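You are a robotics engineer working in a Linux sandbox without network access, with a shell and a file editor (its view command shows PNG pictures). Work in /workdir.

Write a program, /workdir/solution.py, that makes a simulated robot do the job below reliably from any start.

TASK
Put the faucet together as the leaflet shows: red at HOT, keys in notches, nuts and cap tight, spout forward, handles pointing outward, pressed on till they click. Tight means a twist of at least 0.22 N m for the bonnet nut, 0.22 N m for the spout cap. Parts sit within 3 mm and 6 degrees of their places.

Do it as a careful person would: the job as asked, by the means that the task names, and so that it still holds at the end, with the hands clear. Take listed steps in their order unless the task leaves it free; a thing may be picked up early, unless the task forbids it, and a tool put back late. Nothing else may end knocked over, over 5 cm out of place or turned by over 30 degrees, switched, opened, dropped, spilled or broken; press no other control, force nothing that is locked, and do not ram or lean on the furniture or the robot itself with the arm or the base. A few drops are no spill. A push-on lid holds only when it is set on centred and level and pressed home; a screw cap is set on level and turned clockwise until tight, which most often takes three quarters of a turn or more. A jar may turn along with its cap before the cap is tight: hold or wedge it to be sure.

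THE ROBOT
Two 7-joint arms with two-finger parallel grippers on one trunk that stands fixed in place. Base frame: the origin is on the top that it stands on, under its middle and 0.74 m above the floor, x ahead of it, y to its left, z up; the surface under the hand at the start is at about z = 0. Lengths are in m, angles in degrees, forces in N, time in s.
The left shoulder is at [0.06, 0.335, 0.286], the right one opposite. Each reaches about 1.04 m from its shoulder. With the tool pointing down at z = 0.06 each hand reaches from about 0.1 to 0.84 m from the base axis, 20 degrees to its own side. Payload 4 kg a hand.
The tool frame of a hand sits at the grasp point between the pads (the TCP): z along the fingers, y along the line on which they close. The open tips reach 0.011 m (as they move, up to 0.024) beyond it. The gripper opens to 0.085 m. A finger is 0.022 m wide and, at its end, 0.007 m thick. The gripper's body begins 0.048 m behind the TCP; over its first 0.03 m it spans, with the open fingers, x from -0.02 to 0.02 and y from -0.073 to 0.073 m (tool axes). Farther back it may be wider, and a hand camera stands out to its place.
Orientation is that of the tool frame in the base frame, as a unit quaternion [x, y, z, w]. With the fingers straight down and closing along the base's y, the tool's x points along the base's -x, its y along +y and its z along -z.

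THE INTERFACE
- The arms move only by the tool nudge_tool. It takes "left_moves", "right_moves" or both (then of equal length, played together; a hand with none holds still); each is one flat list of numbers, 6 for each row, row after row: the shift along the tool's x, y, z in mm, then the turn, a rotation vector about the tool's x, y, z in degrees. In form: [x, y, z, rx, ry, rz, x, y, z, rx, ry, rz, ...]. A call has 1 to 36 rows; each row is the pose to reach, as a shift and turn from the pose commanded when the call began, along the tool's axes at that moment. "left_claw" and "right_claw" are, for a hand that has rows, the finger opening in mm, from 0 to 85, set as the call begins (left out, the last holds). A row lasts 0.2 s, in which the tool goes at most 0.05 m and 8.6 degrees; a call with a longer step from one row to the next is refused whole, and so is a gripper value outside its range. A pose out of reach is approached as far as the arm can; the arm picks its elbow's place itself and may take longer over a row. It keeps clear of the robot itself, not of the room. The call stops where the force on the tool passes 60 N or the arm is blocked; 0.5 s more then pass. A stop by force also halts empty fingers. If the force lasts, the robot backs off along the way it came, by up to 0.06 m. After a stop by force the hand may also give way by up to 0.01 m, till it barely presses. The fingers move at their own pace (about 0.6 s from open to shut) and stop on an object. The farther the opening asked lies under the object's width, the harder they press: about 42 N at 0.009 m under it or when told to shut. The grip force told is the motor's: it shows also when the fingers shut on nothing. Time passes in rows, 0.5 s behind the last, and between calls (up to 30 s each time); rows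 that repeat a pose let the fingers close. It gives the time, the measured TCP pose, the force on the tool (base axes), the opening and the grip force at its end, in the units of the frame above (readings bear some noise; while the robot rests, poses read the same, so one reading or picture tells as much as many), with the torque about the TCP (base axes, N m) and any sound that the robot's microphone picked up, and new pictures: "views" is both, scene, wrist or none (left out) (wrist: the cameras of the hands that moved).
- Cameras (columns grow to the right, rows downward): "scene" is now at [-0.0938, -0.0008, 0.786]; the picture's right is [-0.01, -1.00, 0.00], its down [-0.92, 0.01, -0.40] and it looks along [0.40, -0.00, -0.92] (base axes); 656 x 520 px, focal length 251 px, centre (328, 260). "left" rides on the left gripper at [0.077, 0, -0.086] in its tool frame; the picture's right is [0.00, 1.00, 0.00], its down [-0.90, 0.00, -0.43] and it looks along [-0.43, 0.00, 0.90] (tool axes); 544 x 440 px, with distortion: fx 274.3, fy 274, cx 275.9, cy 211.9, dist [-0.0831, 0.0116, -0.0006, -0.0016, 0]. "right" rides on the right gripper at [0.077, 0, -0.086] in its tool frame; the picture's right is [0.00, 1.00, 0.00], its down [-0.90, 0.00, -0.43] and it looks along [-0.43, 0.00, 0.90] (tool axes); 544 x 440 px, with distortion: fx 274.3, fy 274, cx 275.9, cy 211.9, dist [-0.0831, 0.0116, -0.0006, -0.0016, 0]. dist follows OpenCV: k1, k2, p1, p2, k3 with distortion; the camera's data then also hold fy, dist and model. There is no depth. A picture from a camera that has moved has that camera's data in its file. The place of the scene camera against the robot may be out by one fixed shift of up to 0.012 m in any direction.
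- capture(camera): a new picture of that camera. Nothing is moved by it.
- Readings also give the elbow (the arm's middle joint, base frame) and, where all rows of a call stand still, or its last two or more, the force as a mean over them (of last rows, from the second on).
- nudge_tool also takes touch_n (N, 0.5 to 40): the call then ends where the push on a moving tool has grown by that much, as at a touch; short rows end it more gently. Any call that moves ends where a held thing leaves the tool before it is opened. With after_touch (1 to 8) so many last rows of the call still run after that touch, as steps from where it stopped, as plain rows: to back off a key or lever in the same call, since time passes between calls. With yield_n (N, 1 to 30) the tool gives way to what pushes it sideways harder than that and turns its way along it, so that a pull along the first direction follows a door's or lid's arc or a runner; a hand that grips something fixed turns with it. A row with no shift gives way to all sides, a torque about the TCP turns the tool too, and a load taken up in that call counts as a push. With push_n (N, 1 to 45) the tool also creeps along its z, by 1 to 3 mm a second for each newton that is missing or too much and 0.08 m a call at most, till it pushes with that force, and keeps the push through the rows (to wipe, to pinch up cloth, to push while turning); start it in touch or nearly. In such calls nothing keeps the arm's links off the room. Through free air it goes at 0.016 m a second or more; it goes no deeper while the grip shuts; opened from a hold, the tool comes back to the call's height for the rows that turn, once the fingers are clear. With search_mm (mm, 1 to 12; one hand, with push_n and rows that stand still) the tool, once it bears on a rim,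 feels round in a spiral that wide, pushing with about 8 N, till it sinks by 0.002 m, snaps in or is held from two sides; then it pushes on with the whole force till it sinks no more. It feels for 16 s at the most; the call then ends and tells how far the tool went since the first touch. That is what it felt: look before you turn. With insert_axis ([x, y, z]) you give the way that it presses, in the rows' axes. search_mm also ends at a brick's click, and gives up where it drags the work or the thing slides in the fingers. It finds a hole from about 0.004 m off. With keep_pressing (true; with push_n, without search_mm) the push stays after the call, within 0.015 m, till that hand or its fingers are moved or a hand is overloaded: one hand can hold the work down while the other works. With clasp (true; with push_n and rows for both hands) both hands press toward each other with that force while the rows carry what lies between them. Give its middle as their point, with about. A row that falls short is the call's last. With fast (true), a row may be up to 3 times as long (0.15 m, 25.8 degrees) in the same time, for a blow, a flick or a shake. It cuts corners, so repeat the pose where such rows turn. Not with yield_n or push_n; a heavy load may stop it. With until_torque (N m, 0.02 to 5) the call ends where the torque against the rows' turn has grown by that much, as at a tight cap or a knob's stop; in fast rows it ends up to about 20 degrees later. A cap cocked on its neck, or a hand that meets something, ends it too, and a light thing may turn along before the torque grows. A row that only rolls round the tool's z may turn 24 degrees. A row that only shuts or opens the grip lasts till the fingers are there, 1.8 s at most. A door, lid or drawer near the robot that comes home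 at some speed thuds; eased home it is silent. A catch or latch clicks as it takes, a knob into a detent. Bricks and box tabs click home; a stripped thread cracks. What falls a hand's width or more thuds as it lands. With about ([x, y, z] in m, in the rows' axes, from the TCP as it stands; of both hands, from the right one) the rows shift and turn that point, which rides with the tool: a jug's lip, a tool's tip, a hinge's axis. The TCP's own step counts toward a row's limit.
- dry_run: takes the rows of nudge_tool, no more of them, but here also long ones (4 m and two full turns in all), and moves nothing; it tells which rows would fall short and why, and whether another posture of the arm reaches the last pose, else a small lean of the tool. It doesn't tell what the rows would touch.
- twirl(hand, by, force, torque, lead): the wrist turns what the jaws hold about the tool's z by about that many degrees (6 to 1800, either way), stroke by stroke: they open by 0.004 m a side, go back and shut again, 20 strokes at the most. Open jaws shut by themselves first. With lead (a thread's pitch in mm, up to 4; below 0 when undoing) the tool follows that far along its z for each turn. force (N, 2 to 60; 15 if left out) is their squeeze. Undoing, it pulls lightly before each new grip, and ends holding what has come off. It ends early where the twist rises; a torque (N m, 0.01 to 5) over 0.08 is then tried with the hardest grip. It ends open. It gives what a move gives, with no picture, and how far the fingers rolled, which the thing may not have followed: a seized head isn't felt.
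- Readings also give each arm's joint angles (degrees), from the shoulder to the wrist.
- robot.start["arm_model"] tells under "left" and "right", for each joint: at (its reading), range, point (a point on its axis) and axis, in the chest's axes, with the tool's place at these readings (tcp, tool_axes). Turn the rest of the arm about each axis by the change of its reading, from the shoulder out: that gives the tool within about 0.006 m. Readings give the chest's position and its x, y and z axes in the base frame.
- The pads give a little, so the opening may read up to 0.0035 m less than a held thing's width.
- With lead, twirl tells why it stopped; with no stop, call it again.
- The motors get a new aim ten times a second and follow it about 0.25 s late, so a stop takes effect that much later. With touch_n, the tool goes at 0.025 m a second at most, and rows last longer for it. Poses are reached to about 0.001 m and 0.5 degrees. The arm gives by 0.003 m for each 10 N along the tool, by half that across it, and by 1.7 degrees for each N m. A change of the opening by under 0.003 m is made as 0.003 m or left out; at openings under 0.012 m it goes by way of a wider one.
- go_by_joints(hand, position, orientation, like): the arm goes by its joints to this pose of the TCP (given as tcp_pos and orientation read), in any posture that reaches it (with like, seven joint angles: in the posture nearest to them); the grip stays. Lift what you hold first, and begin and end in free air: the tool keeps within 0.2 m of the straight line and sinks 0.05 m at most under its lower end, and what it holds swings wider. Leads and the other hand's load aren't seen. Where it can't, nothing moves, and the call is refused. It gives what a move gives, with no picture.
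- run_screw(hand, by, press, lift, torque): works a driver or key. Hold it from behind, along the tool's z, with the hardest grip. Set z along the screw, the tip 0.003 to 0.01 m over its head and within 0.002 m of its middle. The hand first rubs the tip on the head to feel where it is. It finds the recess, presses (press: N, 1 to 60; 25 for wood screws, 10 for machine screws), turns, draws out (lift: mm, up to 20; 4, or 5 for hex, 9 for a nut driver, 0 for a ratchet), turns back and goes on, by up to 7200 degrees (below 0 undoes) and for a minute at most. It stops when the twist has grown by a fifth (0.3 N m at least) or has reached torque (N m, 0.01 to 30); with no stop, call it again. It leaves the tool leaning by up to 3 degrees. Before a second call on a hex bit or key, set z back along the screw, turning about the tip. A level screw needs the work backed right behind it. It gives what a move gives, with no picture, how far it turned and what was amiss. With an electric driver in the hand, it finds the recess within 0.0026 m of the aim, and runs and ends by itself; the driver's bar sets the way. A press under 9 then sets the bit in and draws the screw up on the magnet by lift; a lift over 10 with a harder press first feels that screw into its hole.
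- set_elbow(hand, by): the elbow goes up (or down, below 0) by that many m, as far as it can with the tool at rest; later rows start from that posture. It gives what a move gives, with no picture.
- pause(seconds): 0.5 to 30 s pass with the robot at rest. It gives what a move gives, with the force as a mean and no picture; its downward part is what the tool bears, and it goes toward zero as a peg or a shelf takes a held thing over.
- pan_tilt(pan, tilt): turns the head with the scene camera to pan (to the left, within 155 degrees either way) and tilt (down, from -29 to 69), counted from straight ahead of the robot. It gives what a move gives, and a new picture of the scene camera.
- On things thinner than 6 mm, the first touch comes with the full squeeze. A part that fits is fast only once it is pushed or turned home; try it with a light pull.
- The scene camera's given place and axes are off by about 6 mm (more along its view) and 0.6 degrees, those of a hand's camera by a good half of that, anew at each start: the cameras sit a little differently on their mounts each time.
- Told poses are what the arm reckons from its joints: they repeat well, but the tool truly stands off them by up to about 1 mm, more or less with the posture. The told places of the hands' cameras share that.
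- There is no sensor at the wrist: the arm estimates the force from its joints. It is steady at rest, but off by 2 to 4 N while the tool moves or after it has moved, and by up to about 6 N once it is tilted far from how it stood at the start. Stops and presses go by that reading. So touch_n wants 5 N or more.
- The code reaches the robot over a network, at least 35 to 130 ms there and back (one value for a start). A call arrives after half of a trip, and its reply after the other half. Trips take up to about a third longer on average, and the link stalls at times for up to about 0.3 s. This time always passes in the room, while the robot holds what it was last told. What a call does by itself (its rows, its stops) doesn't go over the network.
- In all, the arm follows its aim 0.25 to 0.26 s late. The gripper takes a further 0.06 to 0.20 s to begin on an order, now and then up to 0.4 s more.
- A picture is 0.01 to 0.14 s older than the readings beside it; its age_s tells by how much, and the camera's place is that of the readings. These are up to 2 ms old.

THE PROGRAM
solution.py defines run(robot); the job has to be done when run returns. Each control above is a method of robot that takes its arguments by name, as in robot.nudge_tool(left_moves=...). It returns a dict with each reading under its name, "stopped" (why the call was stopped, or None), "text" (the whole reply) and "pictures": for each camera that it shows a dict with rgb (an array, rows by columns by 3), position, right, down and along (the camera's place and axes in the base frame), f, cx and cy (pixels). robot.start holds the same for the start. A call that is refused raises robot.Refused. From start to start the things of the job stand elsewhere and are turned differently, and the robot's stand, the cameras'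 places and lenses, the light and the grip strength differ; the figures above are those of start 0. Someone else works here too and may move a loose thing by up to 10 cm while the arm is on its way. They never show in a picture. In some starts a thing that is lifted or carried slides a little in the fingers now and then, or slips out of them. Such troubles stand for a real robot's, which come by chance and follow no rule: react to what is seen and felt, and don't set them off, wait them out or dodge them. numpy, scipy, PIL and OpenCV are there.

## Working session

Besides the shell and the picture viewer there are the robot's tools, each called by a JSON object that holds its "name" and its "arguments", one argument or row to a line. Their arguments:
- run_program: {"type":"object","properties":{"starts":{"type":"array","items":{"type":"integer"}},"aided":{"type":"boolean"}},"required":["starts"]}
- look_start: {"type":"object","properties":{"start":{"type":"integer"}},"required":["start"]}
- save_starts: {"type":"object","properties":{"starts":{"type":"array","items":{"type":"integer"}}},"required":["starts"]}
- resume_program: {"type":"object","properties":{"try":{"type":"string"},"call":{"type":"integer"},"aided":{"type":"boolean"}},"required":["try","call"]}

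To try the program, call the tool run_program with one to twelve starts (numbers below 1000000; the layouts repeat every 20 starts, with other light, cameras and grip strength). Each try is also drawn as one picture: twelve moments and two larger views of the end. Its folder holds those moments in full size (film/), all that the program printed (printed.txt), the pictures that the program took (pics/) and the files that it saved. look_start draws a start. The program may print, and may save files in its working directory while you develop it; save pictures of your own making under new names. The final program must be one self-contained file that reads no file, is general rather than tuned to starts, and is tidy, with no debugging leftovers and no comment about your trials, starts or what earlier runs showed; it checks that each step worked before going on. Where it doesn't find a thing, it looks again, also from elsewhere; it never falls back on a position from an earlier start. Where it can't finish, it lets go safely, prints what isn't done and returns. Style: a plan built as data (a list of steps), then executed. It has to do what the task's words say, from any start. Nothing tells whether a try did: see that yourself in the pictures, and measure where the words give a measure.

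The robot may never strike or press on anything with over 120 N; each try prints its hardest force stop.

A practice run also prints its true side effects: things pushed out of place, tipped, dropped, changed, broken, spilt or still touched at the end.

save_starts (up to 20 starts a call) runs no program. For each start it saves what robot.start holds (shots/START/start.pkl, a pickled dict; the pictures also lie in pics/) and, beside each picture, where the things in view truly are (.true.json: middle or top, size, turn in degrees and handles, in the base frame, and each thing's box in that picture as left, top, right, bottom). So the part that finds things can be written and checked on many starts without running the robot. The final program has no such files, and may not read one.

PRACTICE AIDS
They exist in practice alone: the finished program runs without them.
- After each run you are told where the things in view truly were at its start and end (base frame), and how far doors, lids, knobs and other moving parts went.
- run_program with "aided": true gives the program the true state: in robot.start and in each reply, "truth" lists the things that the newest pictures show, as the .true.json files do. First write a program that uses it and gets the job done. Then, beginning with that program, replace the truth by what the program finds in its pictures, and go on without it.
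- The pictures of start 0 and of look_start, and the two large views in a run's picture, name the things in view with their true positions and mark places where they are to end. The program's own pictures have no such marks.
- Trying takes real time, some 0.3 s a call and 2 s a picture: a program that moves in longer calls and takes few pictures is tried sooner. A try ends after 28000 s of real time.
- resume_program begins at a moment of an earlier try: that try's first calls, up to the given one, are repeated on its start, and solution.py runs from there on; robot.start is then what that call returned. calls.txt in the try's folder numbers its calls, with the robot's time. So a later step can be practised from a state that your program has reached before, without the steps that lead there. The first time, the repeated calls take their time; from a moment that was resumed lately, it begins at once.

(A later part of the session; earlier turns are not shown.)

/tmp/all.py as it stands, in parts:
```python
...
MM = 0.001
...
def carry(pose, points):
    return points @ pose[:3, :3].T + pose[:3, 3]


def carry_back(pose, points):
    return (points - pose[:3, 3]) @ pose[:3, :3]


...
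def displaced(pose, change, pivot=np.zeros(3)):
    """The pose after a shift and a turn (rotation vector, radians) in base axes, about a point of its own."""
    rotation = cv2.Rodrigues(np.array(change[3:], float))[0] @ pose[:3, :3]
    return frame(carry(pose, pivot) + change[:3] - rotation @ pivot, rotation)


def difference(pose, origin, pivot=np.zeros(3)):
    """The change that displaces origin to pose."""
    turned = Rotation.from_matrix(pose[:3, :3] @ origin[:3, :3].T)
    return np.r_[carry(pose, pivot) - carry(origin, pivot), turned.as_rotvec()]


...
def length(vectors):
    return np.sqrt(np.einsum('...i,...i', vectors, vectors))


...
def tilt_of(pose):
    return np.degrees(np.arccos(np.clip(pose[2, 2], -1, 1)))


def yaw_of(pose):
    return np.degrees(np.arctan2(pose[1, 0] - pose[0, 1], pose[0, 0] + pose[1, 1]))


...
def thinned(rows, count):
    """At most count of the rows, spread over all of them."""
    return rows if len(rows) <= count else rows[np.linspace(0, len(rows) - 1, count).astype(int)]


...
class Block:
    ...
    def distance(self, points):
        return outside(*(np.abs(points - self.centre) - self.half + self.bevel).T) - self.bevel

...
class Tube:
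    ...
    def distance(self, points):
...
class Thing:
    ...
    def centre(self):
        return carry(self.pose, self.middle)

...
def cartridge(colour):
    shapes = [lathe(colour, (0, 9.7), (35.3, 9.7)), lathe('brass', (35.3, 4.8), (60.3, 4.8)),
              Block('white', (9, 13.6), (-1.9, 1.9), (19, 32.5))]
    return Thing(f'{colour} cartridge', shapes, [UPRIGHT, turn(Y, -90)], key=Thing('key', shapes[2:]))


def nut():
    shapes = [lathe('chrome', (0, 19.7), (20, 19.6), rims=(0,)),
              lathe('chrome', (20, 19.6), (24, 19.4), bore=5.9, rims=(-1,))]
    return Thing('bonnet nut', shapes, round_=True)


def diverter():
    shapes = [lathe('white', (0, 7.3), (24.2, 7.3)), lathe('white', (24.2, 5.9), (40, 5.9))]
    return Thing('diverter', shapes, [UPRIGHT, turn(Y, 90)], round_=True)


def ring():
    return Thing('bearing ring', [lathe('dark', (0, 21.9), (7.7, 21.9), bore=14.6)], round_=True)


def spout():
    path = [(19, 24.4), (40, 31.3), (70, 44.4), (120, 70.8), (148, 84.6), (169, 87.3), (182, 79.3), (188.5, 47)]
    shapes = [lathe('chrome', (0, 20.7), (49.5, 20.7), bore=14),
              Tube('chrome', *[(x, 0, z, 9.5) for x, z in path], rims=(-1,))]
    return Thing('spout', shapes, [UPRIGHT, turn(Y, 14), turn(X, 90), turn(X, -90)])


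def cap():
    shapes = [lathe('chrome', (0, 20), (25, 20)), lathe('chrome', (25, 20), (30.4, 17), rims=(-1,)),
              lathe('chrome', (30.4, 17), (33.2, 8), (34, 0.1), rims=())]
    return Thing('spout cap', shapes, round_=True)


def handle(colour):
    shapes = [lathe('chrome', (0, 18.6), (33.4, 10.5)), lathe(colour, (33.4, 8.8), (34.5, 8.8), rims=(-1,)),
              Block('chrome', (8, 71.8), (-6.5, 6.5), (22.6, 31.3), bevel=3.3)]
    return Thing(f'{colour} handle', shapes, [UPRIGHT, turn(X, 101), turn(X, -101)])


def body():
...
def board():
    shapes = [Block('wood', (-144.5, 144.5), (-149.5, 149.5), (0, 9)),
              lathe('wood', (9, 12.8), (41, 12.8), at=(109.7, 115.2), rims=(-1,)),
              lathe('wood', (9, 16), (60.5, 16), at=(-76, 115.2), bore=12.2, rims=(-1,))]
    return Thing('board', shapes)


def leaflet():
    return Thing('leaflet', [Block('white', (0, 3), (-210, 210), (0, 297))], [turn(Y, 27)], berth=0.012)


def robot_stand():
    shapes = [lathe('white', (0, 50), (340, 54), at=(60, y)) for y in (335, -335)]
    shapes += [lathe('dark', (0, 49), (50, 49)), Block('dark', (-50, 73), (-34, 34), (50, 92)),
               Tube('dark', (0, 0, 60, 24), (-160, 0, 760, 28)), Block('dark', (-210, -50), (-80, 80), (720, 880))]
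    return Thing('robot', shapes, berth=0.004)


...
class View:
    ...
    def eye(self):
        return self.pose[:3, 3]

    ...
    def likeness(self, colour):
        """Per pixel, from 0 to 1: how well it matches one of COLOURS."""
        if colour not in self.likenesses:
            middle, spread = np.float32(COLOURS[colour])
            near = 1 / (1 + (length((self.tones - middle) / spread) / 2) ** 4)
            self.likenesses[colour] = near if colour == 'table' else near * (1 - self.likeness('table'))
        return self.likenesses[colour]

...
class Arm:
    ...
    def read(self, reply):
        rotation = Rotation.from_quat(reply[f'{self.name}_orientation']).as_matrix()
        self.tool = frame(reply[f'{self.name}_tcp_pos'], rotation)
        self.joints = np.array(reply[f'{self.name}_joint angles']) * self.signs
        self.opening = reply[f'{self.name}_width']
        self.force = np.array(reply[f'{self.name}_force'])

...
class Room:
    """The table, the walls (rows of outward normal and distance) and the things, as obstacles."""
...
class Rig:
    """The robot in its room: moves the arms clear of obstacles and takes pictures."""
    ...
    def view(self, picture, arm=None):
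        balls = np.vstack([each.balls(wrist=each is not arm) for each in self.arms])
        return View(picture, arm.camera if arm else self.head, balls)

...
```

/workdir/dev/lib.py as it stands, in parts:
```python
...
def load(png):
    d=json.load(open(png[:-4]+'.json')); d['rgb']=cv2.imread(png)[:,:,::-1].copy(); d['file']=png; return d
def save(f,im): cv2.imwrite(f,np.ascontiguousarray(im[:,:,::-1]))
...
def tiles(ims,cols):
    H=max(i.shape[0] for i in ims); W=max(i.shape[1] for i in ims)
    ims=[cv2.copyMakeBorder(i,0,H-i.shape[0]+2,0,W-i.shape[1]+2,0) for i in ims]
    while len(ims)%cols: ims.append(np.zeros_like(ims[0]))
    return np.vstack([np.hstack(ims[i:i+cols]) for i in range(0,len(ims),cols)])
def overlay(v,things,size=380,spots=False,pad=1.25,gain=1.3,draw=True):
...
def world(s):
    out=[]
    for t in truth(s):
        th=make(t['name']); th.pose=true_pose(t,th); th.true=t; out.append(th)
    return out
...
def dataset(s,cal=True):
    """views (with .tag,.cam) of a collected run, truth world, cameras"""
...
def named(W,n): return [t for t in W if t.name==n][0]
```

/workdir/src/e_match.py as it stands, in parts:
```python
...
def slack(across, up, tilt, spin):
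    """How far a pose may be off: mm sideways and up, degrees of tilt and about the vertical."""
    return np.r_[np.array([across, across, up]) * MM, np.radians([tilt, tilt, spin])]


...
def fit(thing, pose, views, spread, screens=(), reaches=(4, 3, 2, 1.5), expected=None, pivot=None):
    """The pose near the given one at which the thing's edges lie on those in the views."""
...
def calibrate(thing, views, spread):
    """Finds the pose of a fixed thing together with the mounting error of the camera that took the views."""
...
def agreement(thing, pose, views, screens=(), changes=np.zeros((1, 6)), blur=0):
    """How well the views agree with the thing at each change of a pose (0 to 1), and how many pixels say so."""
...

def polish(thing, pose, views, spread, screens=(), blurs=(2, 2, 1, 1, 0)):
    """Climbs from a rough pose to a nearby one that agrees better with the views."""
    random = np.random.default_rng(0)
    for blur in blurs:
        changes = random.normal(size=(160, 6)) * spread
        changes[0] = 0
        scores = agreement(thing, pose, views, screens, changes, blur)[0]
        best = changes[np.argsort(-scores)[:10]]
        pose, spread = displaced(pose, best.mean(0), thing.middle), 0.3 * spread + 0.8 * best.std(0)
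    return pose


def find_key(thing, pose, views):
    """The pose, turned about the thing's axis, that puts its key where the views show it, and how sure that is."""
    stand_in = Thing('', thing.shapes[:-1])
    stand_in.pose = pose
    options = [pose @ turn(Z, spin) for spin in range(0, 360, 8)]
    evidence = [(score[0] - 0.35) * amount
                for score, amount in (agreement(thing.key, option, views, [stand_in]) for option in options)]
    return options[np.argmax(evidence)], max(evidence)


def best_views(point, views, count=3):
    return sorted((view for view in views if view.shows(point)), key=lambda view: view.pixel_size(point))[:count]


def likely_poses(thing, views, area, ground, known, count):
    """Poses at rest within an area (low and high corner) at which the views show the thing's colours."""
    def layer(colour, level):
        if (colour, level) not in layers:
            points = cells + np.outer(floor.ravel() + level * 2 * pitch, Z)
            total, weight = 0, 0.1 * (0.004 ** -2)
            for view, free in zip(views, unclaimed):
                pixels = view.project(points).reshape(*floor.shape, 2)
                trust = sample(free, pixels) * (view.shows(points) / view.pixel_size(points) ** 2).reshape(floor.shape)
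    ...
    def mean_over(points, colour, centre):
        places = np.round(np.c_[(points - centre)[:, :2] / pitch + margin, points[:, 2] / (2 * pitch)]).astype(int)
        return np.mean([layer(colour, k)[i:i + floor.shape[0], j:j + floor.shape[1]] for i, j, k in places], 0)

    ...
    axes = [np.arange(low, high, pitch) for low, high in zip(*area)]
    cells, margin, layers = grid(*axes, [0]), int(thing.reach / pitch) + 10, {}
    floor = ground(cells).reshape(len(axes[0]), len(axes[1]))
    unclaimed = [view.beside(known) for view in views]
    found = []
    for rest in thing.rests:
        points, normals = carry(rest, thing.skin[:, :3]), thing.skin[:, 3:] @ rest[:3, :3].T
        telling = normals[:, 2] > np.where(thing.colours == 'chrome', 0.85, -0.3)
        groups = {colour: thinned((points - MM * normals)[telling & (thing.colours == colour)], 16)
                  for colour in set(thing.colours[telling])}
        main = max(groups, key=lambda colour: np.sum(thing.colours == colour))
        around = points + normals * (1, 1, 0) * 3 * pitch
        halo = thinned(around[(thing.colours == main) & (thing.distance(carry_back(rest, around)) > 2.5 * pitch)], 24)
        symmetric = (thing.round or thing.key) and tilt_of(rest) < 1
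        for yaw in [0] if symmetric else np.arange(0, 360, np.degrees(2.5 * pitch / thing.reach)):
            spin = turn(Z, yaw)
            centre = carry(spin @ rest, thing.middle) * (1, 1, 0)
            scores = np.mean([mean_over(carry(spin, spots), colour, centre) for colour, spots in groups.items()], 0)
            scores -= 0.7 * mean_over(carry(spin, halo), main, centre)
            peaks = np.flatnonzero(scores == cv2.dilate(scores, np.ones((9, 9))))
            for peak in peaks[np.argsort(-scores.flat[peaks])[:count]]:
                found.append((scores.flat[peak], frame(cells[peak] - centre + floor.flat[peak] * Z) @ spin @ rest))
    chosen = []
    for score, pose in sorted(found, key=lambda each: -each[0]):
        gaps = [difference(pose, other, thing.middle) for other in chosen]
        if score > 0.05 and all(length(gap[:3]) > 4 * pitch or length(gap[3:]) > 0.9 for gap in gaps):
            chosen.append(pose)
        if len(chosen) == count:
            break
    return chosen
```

View /tmp/a.png

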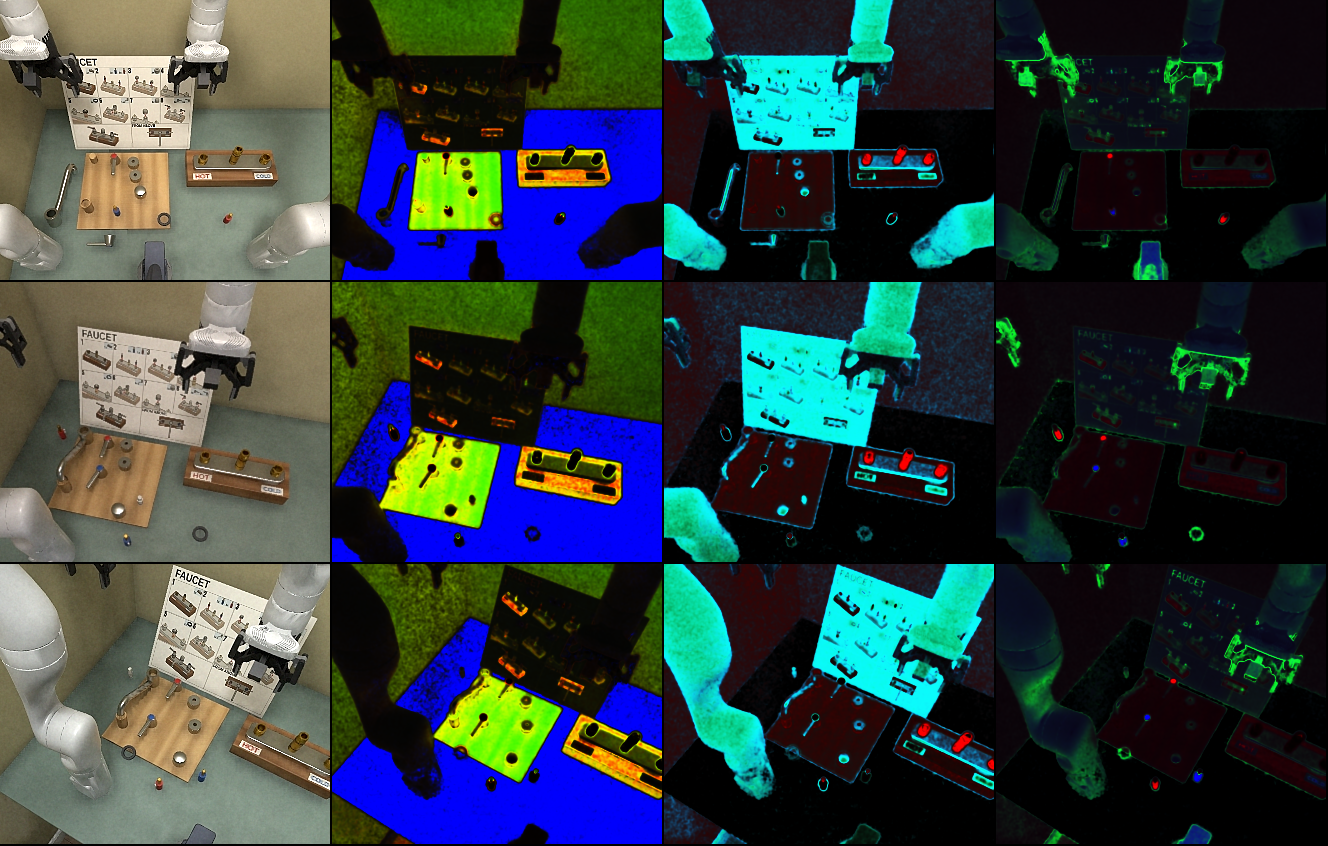

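```bash
cd /workdir && python3 - <<'E'
p='src/e_match.py'; s=open(p).read()
s=s.replace("def likely_poses(thing, views, area, ground, known, count):","def likely_poses(thing, views, area, ground, known, count, yaws=(0, 360)):")
s=s.replace("np.arange(0, 360, np.degrees(2.5 * pitch / thing.reach))","np.arange(*yaws, np.degrees(2.5 * pitch / thing.reach))")
s=s.replace("""            scores = np.mean([mean_over(carry(spin, spots), colour, centre) for colour, spots in groups.items()], 0)
            scores -= 0.7 * mean_over(carry(spin, halo), main, centre)
""","""            shares = {colour: mean_over(carry(spin, spots), colour, centre) for colour, spots in groups.items()}
            shares[main] -= 0.7 * mean_over(carry(spin, halo), main, centre)
            scores = np.prod([np.maximum(share, 0) + 0.04 for share in shares.values()], 0) ** (1 / len(shares))
""")
s=s.replace("if score > 0.05 and","if score > 0.1 and")
open(p,'w').write(s)
E
cat > /tmp/t8.py <<'E'
import sys; sys.path.insert(0,'/workdir/dev')
from lib import *
class Fake:
    def __init__(s,n): s.start=pickle.load(open(f'/workdir/shots/{n}/start.pkl','rb'))
st=robot_stand(); st.pose=np.eye(4); flat=lambda p:np.zeros(len(p))
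for s in range(20):
    W=world(s); r=Rig(Fake(s),Room(W)); V=[r.view(r.robot.start['pictures']['scene'])]; known=[st]; out=[]; t0=time.time(); yaws=(0,360)
    for t in (body(),leaflet(),board()):
        C=likely_poses(t,V,((-.2,-.9),(1,.9)),flat,known,4,yaws); R=[]
        for p in C:
            p=polish(t,p,V,slack(12,0,0,4)); p=fit(t,p,V,slack(10,.1,.01,3)); R.append((agreement(t,p,V)[0][0],p))
        i=np.argmax([x[0] for x in R]); t.pose=R[i][1]; known.append(t); tr=[x for x in W if x.name==t.name]
        if len(known)==2: yaws=yaw_of(t.pose)+np.array([-30,30])
        d=difference(t.pose,tr[0].pose,t.middle)*[1000,1000,1,1,1,57.3] if tr else np.zeros(6)
        out.append(f"{t.name[:3]} #{i} {np.array(sorted([x[0] for x in R])[::-1][:2])} {d[[0,1,5]].round()}")
    print(s,*out,round(time.time()-t0,1))
E
python3 /tmp/t8.py
```

```text
0 fau #0 [0.68 0.26] [ 8.  6. -0.] lea #0 [0.8  0.77] [25.  5.  2.] boa #0 [0.75 0.47] [10. 10. -0.] 0.9
1 fau #0 [0.71 0.27] [ 2. -7. -0.] lea #1 [0.79 0.79] [26. -6.  0.] boa #0 [0.79 0.48] [ 0. -2.  0.] 1.2
2 fau #0 [0.7  0.49] [-5.  0.  0.] lea #0 [0.85 0.85] [7. 2. 0.] boa #2 [0.65 0.65] [-7.  0.  1.] 1.0
3 fau #0 [0.67 0.27] [ -0. -12.   0.] lea #0 [0.79 0.55] [23.  5.  1.] boa #0 [0.71 0.41] [-6. -6.  0.] 1.0
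4 fau #0 [0.64 0.22] [3. 5. 0.] lea #0 [0.89 0.89] [ 8.  7. -2.] boa #0 [0.58 0.43] [1. 4. 0.] 0.9
5 fau #0 [0.67 0.28] [ 15. -14.  -0.] lea #0 [0.78 0.77] [ 34. -14.   2.] boa #2 [0.65 0.65] [ 12. -10.   0.] 0.9
6 fau #0 [0.73 0.5 ] [ 9. -2. -1.] lea #2 [0.37 0.33] [-47. -44. -31.] boa #2 [0.61 0.61] [14.  2. -0.] 0.9
7 fau #0 [0.68 0.35] [ 8. 11. -1.] lea #2 [0.68 0.68] [-6. 14. -0.] boa #0 [0.67 0.5 ] [ 6. 27. -1.] 0.9
8 fau #0 [0.67 0.28] [ 2. 13.  0.] lea #0 [0.84 0.84] [ 9. 11. -2.] boa #0 [0.67 0.66] [ 7. 11. -0.] 1.5
9 fau #0 [0.69 0.5 ] [4. 2. 1.] lea #0 [0.89 0.89] [10.  4. -1.] boa #1 [0.62 0.48] [  3. -39.   0.] 1.2
10 fau #0 [0.69 0.24] [-8.  1. -0.] lea #0 [0.78 0.78] [18.  1. -0.] boa #2 [0.62 0.61] [ -9. -29.  -0.] 0.9
11 fau #0 [0.68 0.26] [ 8. -2.  0.] lea #1 [0.84 0.84] [25.  4.  0.] boa #2 [0.59 0.51] [ 8. -1.  0.] 0.9
12 fau #0 [0.66 0.25] [-9. 10. -0.] lea #2 [0.89 0.89] [ 2.  7. -1.] boa #3 [0.51 0.5 ] [-31.  -7. -11.] 1.0
13 fau #0 [0.73 0.56] [ 6. 10.  0.] lea #1 [0.77 0.77] [35.  4.  0.] boa #1 [0.58 0.57] [10. 21.  0.] 1.0
14 fau #0 [0.72 0.53] [-4.  1.  0.] lea #0 [0.86 0.86] [10.  1.  0.] boa #0 [0.63 0.53] [-7.  1.  0.] 1.1
15 fau #0 [0.68 0.29] [10. -0.  1.] lea #1 [0.86 0.86] [23.  4.  1.] boa #0 [0.64 0.52] [  7. -36.   1.] 1.0
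16 fau #0 [0.71 0.52] [-2.  1.  0.] lea #0 [0.68 0.62] [ 14.  27. -10.] boa #0 [0.56 0.56] [-3.  4.  0.] 1.2
17 fau #0 [0.66 0.4 ] [ 5. -2. -0.] lea #0 [0.85 0.85] [17. -3.  3.] boa #1 [0.63 0.45] [  5. -36.  -0.] 1.3
18 fau #0 [0.67 0.26] [11. -7. -0.] lea #1 [0.85 0.85] [30. -8. -0.] boa #0 [0.77 0.44] [10. -5. -0.] 1.2
19 fau #0 [0.72 0.5 ] [ 4.  9. -0.] lea #3 [0.68 0.5 ] [-13.  15.  -0.] boa #0 [0.65 0.64] [ 7. 10. -0.] 1.0
```

```bash
cd /workdir && python3 - <<'E'
p='src/e_match.py'; s=open(p).read()
old=s[s.index("def polish("):s.index("def find_key(")]
new='''def polish(thing, pose, views, spread, screens=(), blurs=(2, 1, 1, 0)):
    """Climbs from a rough pose to a nearby one that agrees better with the views."""
    random = np.random.default_rng(0)
    for blur in blurs:
        changes = random.normal(size=(300, 6)) * spread
        changes[0] = 0
        scores = agreement(thing, pose, views, screens, changes, blur)[0]
        pose, spread = displaced(pose, changes[np.argmax(scores)], thing.middle), 0.5 * spread
    return pose


'''
s=s.replace(old,new); open(p,'w').write(s)
E
sed -i 's/slack(12,0,0,4)/slack(18,0,0,4)/' /tmp/t8.py; python3 /tmp/t8.py
```

```text
0 fau #0 [0.69 0.29] [ 8.  6. -0.] lea #0 [0.8  0.77] [25.  5.  2.] boa #0 [0.75 0.75] [10. 10. -0.] 1.3
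1 fau #0 [0.71 0.46] [ 2. -7. -0.] lea #0 [0.79 0.79] [26. -6.  0.] boa #0 [0.79 0.48] [ 0. -2.  0.] 1.0
2 fau #0 [0.7 0.3] [-5.  0.  0.] lea #0 [0.85 0.85] [7. 2. 0.] boa #2 [0.65 0.65] [-7.  0.  1.] 1.0
3 fau #0 [0.67 0.26] [ -0. -12.   0.] lea #0 [0.79 0.79] [23.  5.  1.] boa #0 [0.71 0.44] [-6. -6.  0.] 1.1
4 fau #0 [0.64 0.24] [3. 5. 0.] lea #0 [0.89 0.89] [ 8.  7. -2.] boa #0 [0.58 0.43] [2. 4. 0.] 1.0
5 fau #0 [0.67 0.31] [ 15. -14.  -0.] lea #1 [0.78 0.78] [ 34. -14.   3.] boa #0 [0.65 0.61] [ 12. -10.   0.] 1.0
6 fau #0 [0.73 0.51] [ 9. -2. -1.] lea #2 [0.39 0.37] [-23. -64. -29.] boa #1 [0.61 0.61] [14.  3. -0.] 1.0
7 fau #0 [0.68 0.46] [ 8. 11. -1.] lea #0 [0.68 0.67] [47. 41. -1.] boa #0 [0.67 0.67] [ 6. 27. -1.] 1.0
8 fau #0 [0.67 0.28] [ 2. 13.  0.] lea #0 [0.84 0.84] [ 9. 11. -2.] boa #0 [0.67 0.66] [ 7. 11. -0.] 1.0
9 fau #0 [0.69 0.5 ] [4. 2. 1.] lea #1 [0.89 0.89] [10.  3. -1.] boa #1 [0.62 0.48] [  3. -39.   0.] 1.0
10 fau #0 [0.69 0.24] [-8.  1. -0.] lea #0 [0.78 0.75] [18.  1. -0.] boa #0 [0.62 0.62] [-12.   7.   0.] 1.0
11 fau #0 [0.68 0.26] [ 8. -2.  0.] lea #0 [0.84 0.84] [25.  4.  0.] boa #2 [0.59 0.5 ] [ 8. -1.  0.] 1.0
12 fau #0 [0.66 0.25] [-9. 10. -0.] lea #2 [0.89 0.89] [ 2.  7. -1.] boa #3 [0.63 0.48] [-5.  7.  0.] 1.0
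13 fau #0 [0.73 0.56] [ 6. 10.  0.] lea #1 [0.77 0.77] [34.  4.  0.] boa #1 [0.58 0.42] [10. 21.  0.] 1.0
14 fau #0 [0.72 0.53] [-4.  1.  0.] lea #0 [0.86 0.86] [10.  1.  0.] boa #0 [0.63 0.51] [-7.  1.  0.] 1.0
15 fau #0 [0.68 0.29] [10. -0.  1.] lea #0 [0.86 0.65] [23.  5.  1.] boa #0 [0.64 0.52] [  7. -36.   1.] 1.0
16 fau #0 [0.71 0.52] [-2.  1.  0.] lea #0 [0.79 0.76] [ 9. 12. -5.] boa #1 [0.56 0.56] [-3.  4.  0.] 1.0
17 fau #0 [0.66 0.41] [ 5. -2. -0.] lea #0 [0.85 0.8 ] [17. -3.  3.] boa #2 [0.63 0.46] [  5. -36.  -0.] 1.0
18 fau #0 [0.67 0.25] [11. -7. -0.] lea #0 [0.85 0.85] [30. -8. -0.] boa #0 [0.77 0.45] [10. -5. -0.] 1.0
19 fau #0 [0.72 0.5 ] [ 4.  9. -0.] lea #3 [0.79 0.3 ] [ 5.  6. -0.] boa #0 [0.65 0.65] [ 7. 10. -0.] 1.0
```

```bash
cd /workdir && cat > /tmp/t9.py <<'E'
import sys; sys.path.insert(0,'/workdir/dev')
from lib import *
class Fake:
    def __init__(s,n): s.start=pickle.load(open(f'/workdir/shots/{n}/start.pkl','rb'))
ims=[]
for s in (9,15,17,13,5,7):
    W=world(s); r=Rig(Fake(s),Room(W)); v=r.view(r.robot.start['pictures']['scene'])
    ims.append(overlay(v,[named(W,'board'),named(W,'leaflet')],400,pad=1.7))
save('/tmp/a.png',tiles(ims,3))
E
python3 /tmp/t9.py
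```

```text
(no output)
```

View /tmp/a.png

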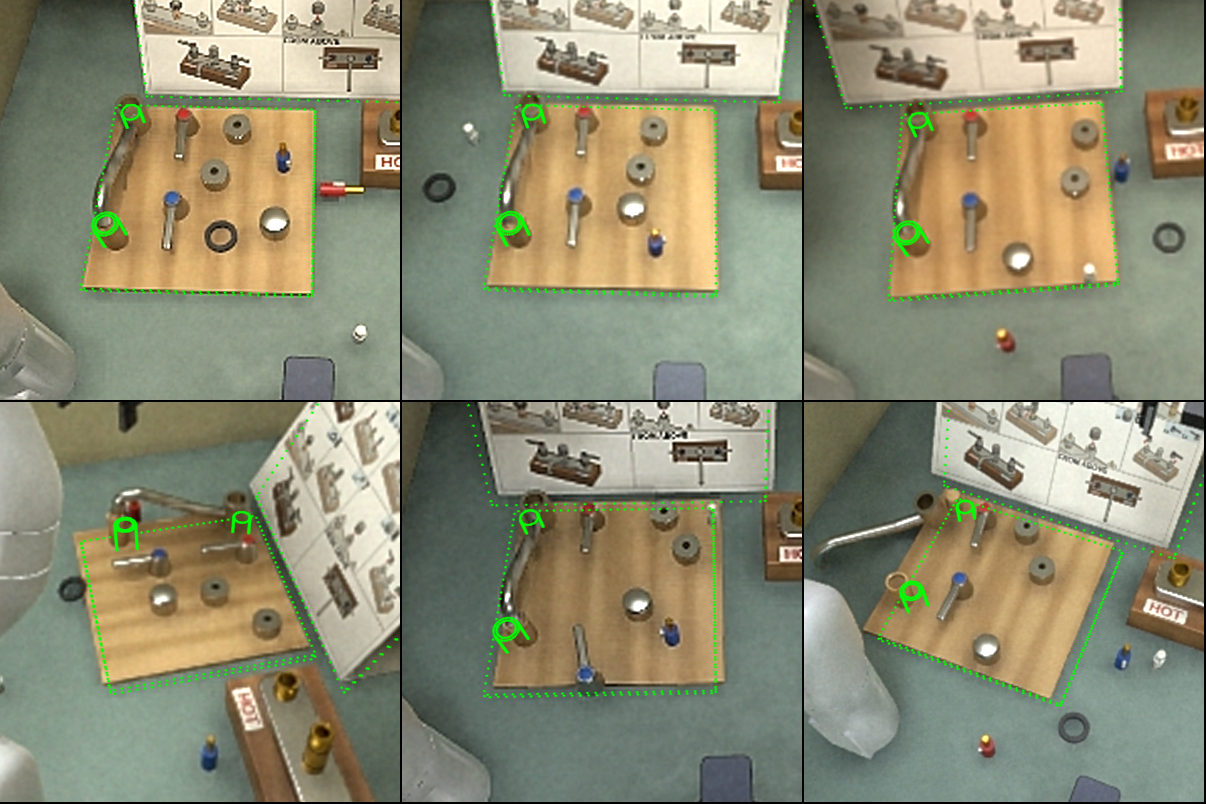

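```bash
cd /workdir && python3 - <<'E'
p='src/e_match.py'; s=open(p).read()
s=s.replace("""        around = points + normals * (1, 1, 0) * 3 * pitch
        halo = thinned(around[(thing.colours == main) & (thing.distance(carry_back(rest, around)) > 2.5 * pitch)], 24)
""","""        around = points + normals * (1, 1, 0) * (pitch + 6 * MM)
        halo = thinned(around[(thing.colours == main) & (thing.distance(carry_back(rest, around)) > pitch + 4 * MM)], 32)
""").replace("thing.colours == colour)], 16)","thing.colours == colour)], 23)")
open(p,'w').write(s)
E
python3 /tmp/t8.py | awk -F'boa' '{print $2}' | paste - - 
cat > /tmp/t10.py <<'E'
import sys; sys.path.insert(0,'/workdir/dev')
from lib import *
st=robot_stand(); st.pose=np.eye(4)
for s in map(int,sys.argv[1:]):
    V,W,cams=dataset(s); B=named(W,'faucet body'); Bd=named(W,'board'); Lf=named(W,'leaflet')
    S=[v for v in V if v.tag=='scene']; e=[]
    calibrate(B,S,slack(.01,.01,.001,.001))
    O=[v for v in V if v.tag in('scene','wide')]
    def ground(p):
        l=carry_back(Bd.pose,p); return np.where(np.all(np.abs(l[:,:2])<(.1445,.1495),1),.009,0)
    known=[st,B,Lf]; print(s,end=' '); t0=time.time()
    for t in (spout(),handle('red'),handle('blue'),cartridge('red'),cartridge('blue'),cap(),nut(),nut(),ring(),diverter()):
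        C=likely_poses(t,O,((-.05,-.4),(.75,.7)),ground,known,5); R=[]
        for p in C:
            vs=best_views(carry(p,t.middle),O)
            p=polish(t,p,vs,slack(5,0,0,0 if (t.round or t.key) and tilt_of(p)<1 else 10),known); R.append((agreement(t,p,vs,known)[0][0],p))
        if not R: print(t.name[:7],'none',end=' | '); continue
        i=np.argmax([x[0] for x in R]); t.pose=R[i][1]; known.append(t); tr=[x for x in W if x.name==t.name]
        d=min([length(t.centre-carry(x.pose,t.middle))*1000 for x in tr]+[999]); sc=sorted([x[0] for x in R if length(carry(x[1],t.middle)-t.centre)>.03]+[0])[-1]
        print(f"{t.name[:6]} #{i} {R[i][0]:.2f}/{sc:.2f} {d:.0f}",end=' | ')
    print(round(time.time()-t0))
E
(python3 /tmp/t10.py 0 13 21 23 24 26 27 > /tmp/o1 & python3 /tmp/t10.py 28 29 30 32 36 38 >/tmp/o2; wait; cat /tmp/o1 /tmp/o2)
```

```text
 #2 [0.76 0.75] [10. 10. -0.] 1.1	 #0 [0.79 0.79] [ 0. -2.  0.] 1.1
 #0 [0.65 0.65] [-7.  0.  1.] 1.1	 #1 [0.71 0.7 ] [-6. -6.  0.] 1.1
 #0 [0.58 0.58] [2. 4. 0.] 1.1	 #1 [0.65 0.51] [ 12. -10.  -0.] 1.0
 #0 [0.61 0.49] [14.  3. -0.] 1.0	 #0 [0.67 0.53] [ 6. 27. -1.] 1.0
 #3 [0.67 0.67] [ 7. 11. -0.] 1.0	 #1 [0.63 0.63] [ 2. -0.  0.] 1.1
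 #2 [0.62 0.51] [-11.   6.  -0.] 1.1	 #2 [0.59 0.59] [ 8. -1.  0.] 1.0
 #3 [0.63 0.63] [-5.  7.  0.] 1.0	 #2 [0.58 0.58] [10. 21.  0.] 1.1
 #1 [0.63 0.63] [-7.  1.  0.] 1.0	 #1 [0.64 0.6 ] [  7. -36.   1.] 1.0
 #0 [0.56 0.42] [-3.  4.  0.] 1.0	 #1 [0.63 0.63] [  5. -36.  -0.] 1.1
 #0 [0.77 0.77] [10. -5. -0.] 1.1	 #2 [0.65 0.65] [ 7. 10. -0.] 1.1
0 spout #0 0.58/0.41 2 | red ha #0 0.77/0.54 2 | blue h #1 0.32/0.32 275 | red ca #0 0.63/0.55 3 | blue c #0 0.63/0.23 2 | spout  #0 0.74/0.68 2 | bonnet #0 0.82/0.62 2 | bonnet #2 0.62/0.38 624 | bearin #0 0.81/0.13 1 | divert #1 0.76/0.60 999 | 22
13 spout #0 0.00/0.00 403 | red ha #0 0.72/0.29 2 | blue h #0 0.71/0.41 1 | red ca #3 0.58/0.33 460 | blue c #1 0.23/0.20 265 | spout  #4 0.70/0.70 0 | bonnet #0 0.86/0.74 0 | bonnet #2 0.74/0.00 1 | bearin #0 0.74/0.24 5 | divert #3 0.52/0.00 1 | 21
21 spout #2 0.45/0.32 8 | red ha #0 0.78/0.00 2 | blue h #0 0.74/0.38 2 | red ca #0 0.52/0.26 2 | blue c #0 0.53/0.22 2 | spout  #0 0.75/0.69 2 | bonnet #0 0.74/0.62 2 | bonnet #4 0.71/0.62 275 | bearin #0 0.77/0.28 1 | divert #0 0.68/0.43 1 | 22
23 spout #1 0.36/0.32 241 | red ha #0 0.77/0.29 1 | blue h #0 0.74/0.33 1 | red ca #0 0.46/0.32 3 | blue c #0 0.49/0.25 9 | spout  #0 0.69/0.21 1 | bonnet #3 0.63/0.20 0 | bonnet #0 0.20/0.15 192 | bearin #0 0.79/0.08 1 | divert #0 0.62/0.00 0 | 23
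24 spout #0 0.65/0.29 2 | red ha #0 0.61/0.53 2 | blue h #0 0.76/0.28 1 | red ca #0 0.40/0.25 3 | blue c #0 0.54/0.31 3 | spout  #1 0.67/0.56 1 | bonnet #2 0.64/0.53 2 | bonnet #0 0.53/0.41 2 | bearin #0 0.64/0.25 8 | divert #0 0.67/0.51 3 | 22
26 spout #3 0.60/0.31 577 | red ha #0 0.74/0.31 1 | blue h #0 0.70/0.00 2 | red ca #0 0.64/0.24 4 | blue c #1 0.62/0.26 5 | spout  #3 0.64/0.62 395 | bonnet #0 0.78/0.53 1 | bonnet #4 0.61/0.53 108 | bearin #0 0.78/0.00 0 | divert #3 0.70/0.46 0 | 20
27 spout #4 0.52/0.25 7 | red ha #0 0.68/0.57 1 | blue h #0 0.70/0.36 1 | red ca #0 0.56/0.21 4 | blue c #0 0.62/0.31 4 | spout  #1 0.68/0.59 1 | bonnet #1 0.67/0.54 1 | bonnet #0 0.54/0.39 1 | bearin #0 0.86/0.42 1 | divert #0 0.66/0.57 1 | 22
28 spout #0 0.58/0.48 2 | red ha #0 0.76/0.43 2 | blue h #0 0.67/0.20 1 | red ca #0 0.60/0.52 5 | blue c #0 0.64/0.26 2 | spout  #0 0.71/0.64 1 | bonnet #0 0.77/0.64 1 | bonnet #0 0.64/0.62 1 | bearin #1 0.67/0.51 7 | divert #0 0.67/0.50 1 | 21
29 spout #0 0.57/0.49 2 | red ha #0 0.56/0.32 1 | blue h #0 0.73/0.50 1 | red ca #0 0.58/0.25 1 | blue c #0 0.60/0.19 4 | spout  #0 0.75/0.59 1 | bonnet #1 0.68/0.62 1 | bonnet #2 0.62/0.59 538 | bearin #0 0.47/0.36 596 | divert #0 0.63/0.45 1 | 23
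30 spout #0 0.65/0.46 2 | red ha #0 0.82/0.20 2 | blue h #0 0.73/0.46 1 | red ca #0 0.53/0.25 3 | blue c #0 0.42/0.26 4 | spout  #0 0.74/0.66 253 | bonnet #3 0.67/0.53 0 | bonnet #0 0.53/0.39 178 | bearin #0 0.66/0.38 5 | divert #0 0.67/0.45 1 | 22
32 spout #0 0.63/0.29 22 | red ha #0 0.75/0.00 1 | blue h #4 0.74/0.40 2 | red ca #0 0.55/0.21 3 | blue c #0 0.62/0.21 1 | spout  #2 0.73/0.67 2 | bonnet #0 0.84/0.70 2 | bonnet #0 0.70/0.24 2 | bearin #0 0.82/0.16 1 | divert #0 0.54/0.26 999 | 23
36 spout #0 0.00/0.00 425 | red ha #0 0.73/0.23 1 | blue h #0 0.76/0.52 1 | red ca #0 0.51/0.39 2 | blue c #0 0.62/0.21 1 | spout  #3 0.74/0.46 1 | bonnet #0 0.76/0.58 1 | bonnet #3 0.58/0.25 1 | bearin #0 0.84/0.41 0 | divert #0 0.00/0.00 420 | 21
38 spout #3 0.27/0.25 157 | red ha #3 0.31/0.30 172 | blue h #1 0.28/0.25 351 | red ca #1 0.23/0.21 74 | blue c #0 0.56/0.25 4 | spout  #0 0.71/0.60 1 | bonnet #0 0.66/0.66 1 | bonnet #0 0.66/0.25 1 | bearin #0 0.79/0.55 1 | divert #1 0.66/0.00 1 | 22
```

```bash
cd /workdir && cat > /tmp/t9.py <<'E'
import sys; sys.path.insert(0,'/workdir/dev')
from lib import *
ims=[]
for s in (38,13,29):
    V,W,cams=dataset(s)
    for v in [v for v in V if v.tag=='wide']: ims.append(cv2.resize(np.clip(v.rgb*1.3,0,255).astype(np.uint8),None,fx=.8,fy=.8,interpolation=cv2.INTER_AREA))
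    print(s,len(ims),[(t.name,t.centre.round(2)) for t in W if t.name in('spout','bonnet nut')])
save('/tmp/a.png',tiles(ims,3))
E
python3 /tmp/t9.py
```

```text
38 3 [('spout', array([0.37, 0.34, 0.04])), ('bonnet nut', array([0.46, 0.08, 0.02])), ('bonnet nut', array([0.39, 0.09, 0.02]))]
13 6 [('spout', array([0.65, 0.5 , 0.06])), ('bonnet nut', array([0.54, 0.29, 0.02])), ('bonnet nut', array([0.56, 0.38, 0.02]))]
29 9 [('spout', array([0.34, 0.27, 0.06])), ('bonnet nut', array([0.42, 0.12, 0.02])), ('bonnet nut', array([0.34, 0.14, 0.02]))]
```

View /tmp/a.png

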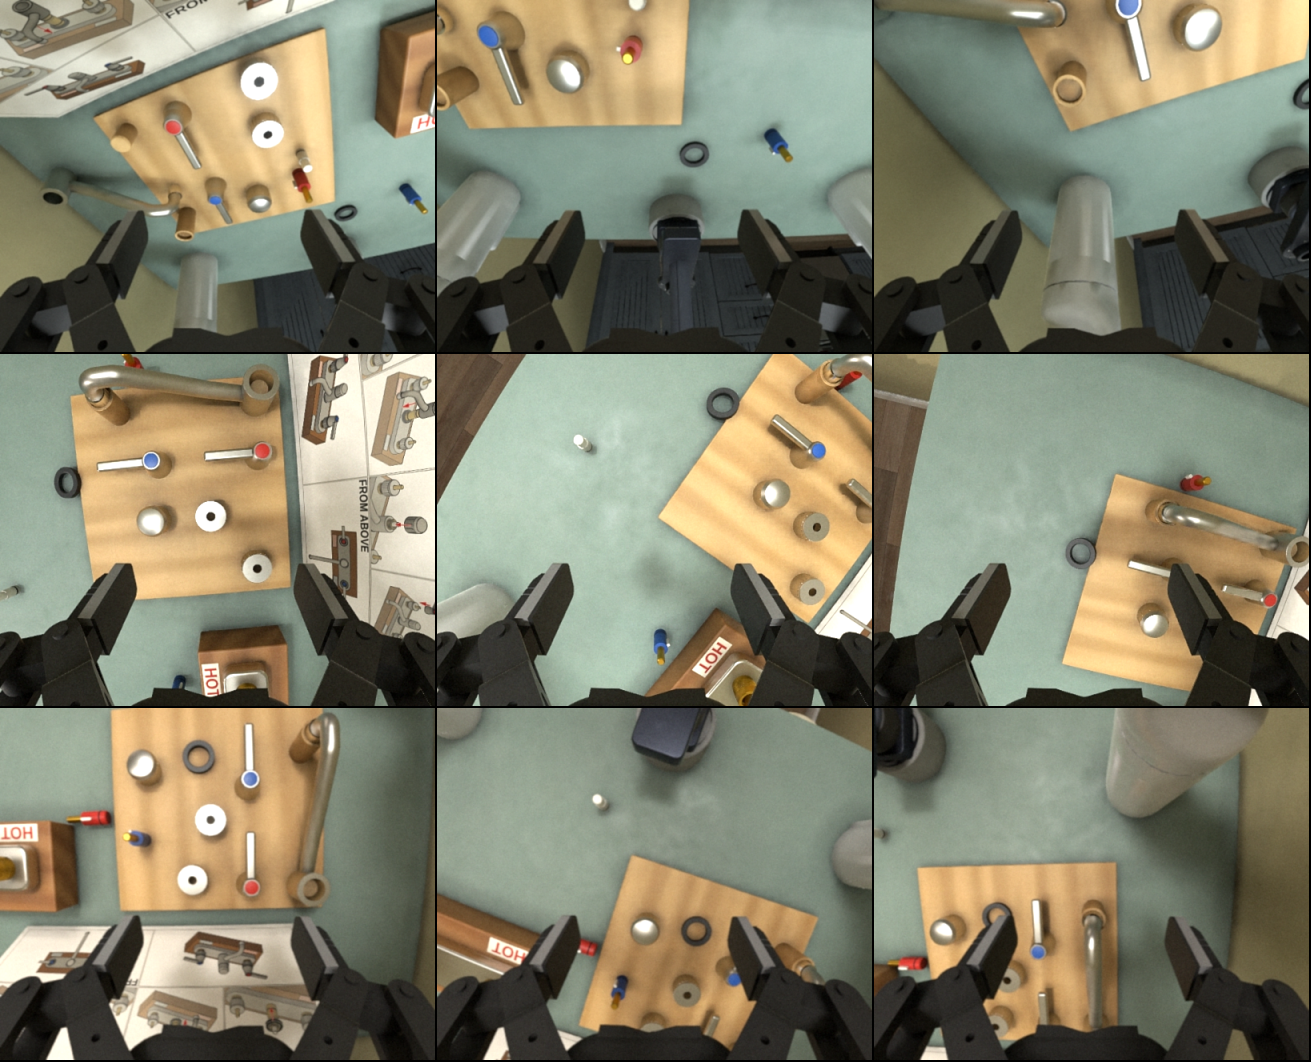

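```bash
cd /workdir && cat > /tmp/t9.py <<'E'
import sys; sys.path.insert(0,'/workdir/dev')
from lib import *
ims=[]
for s,k in ((38,0),(13,0),(29,0),(21,0),(23,0),(36,0)):
    V,W,cams=dataset(s); v=[v for v in V if v.tag=='wide'][k]
    a=np.dstack([v.likeness('wood'),1-v.likeness('wood')-v.likeness('table'),v.likeness('chrome')])
    for im in (v.rgb*1.3,a*255): ims.append(cv2.resize(np.clip(im,0,255).astype(np.uint8)[:300],None,fx=.6,fy=.6,interpolation=cv2.INTER_AREA))
save('/tmp/a.png',tiles(ims,4))
E
python3 /tmp/t9.py
```

```text
(no output)
```

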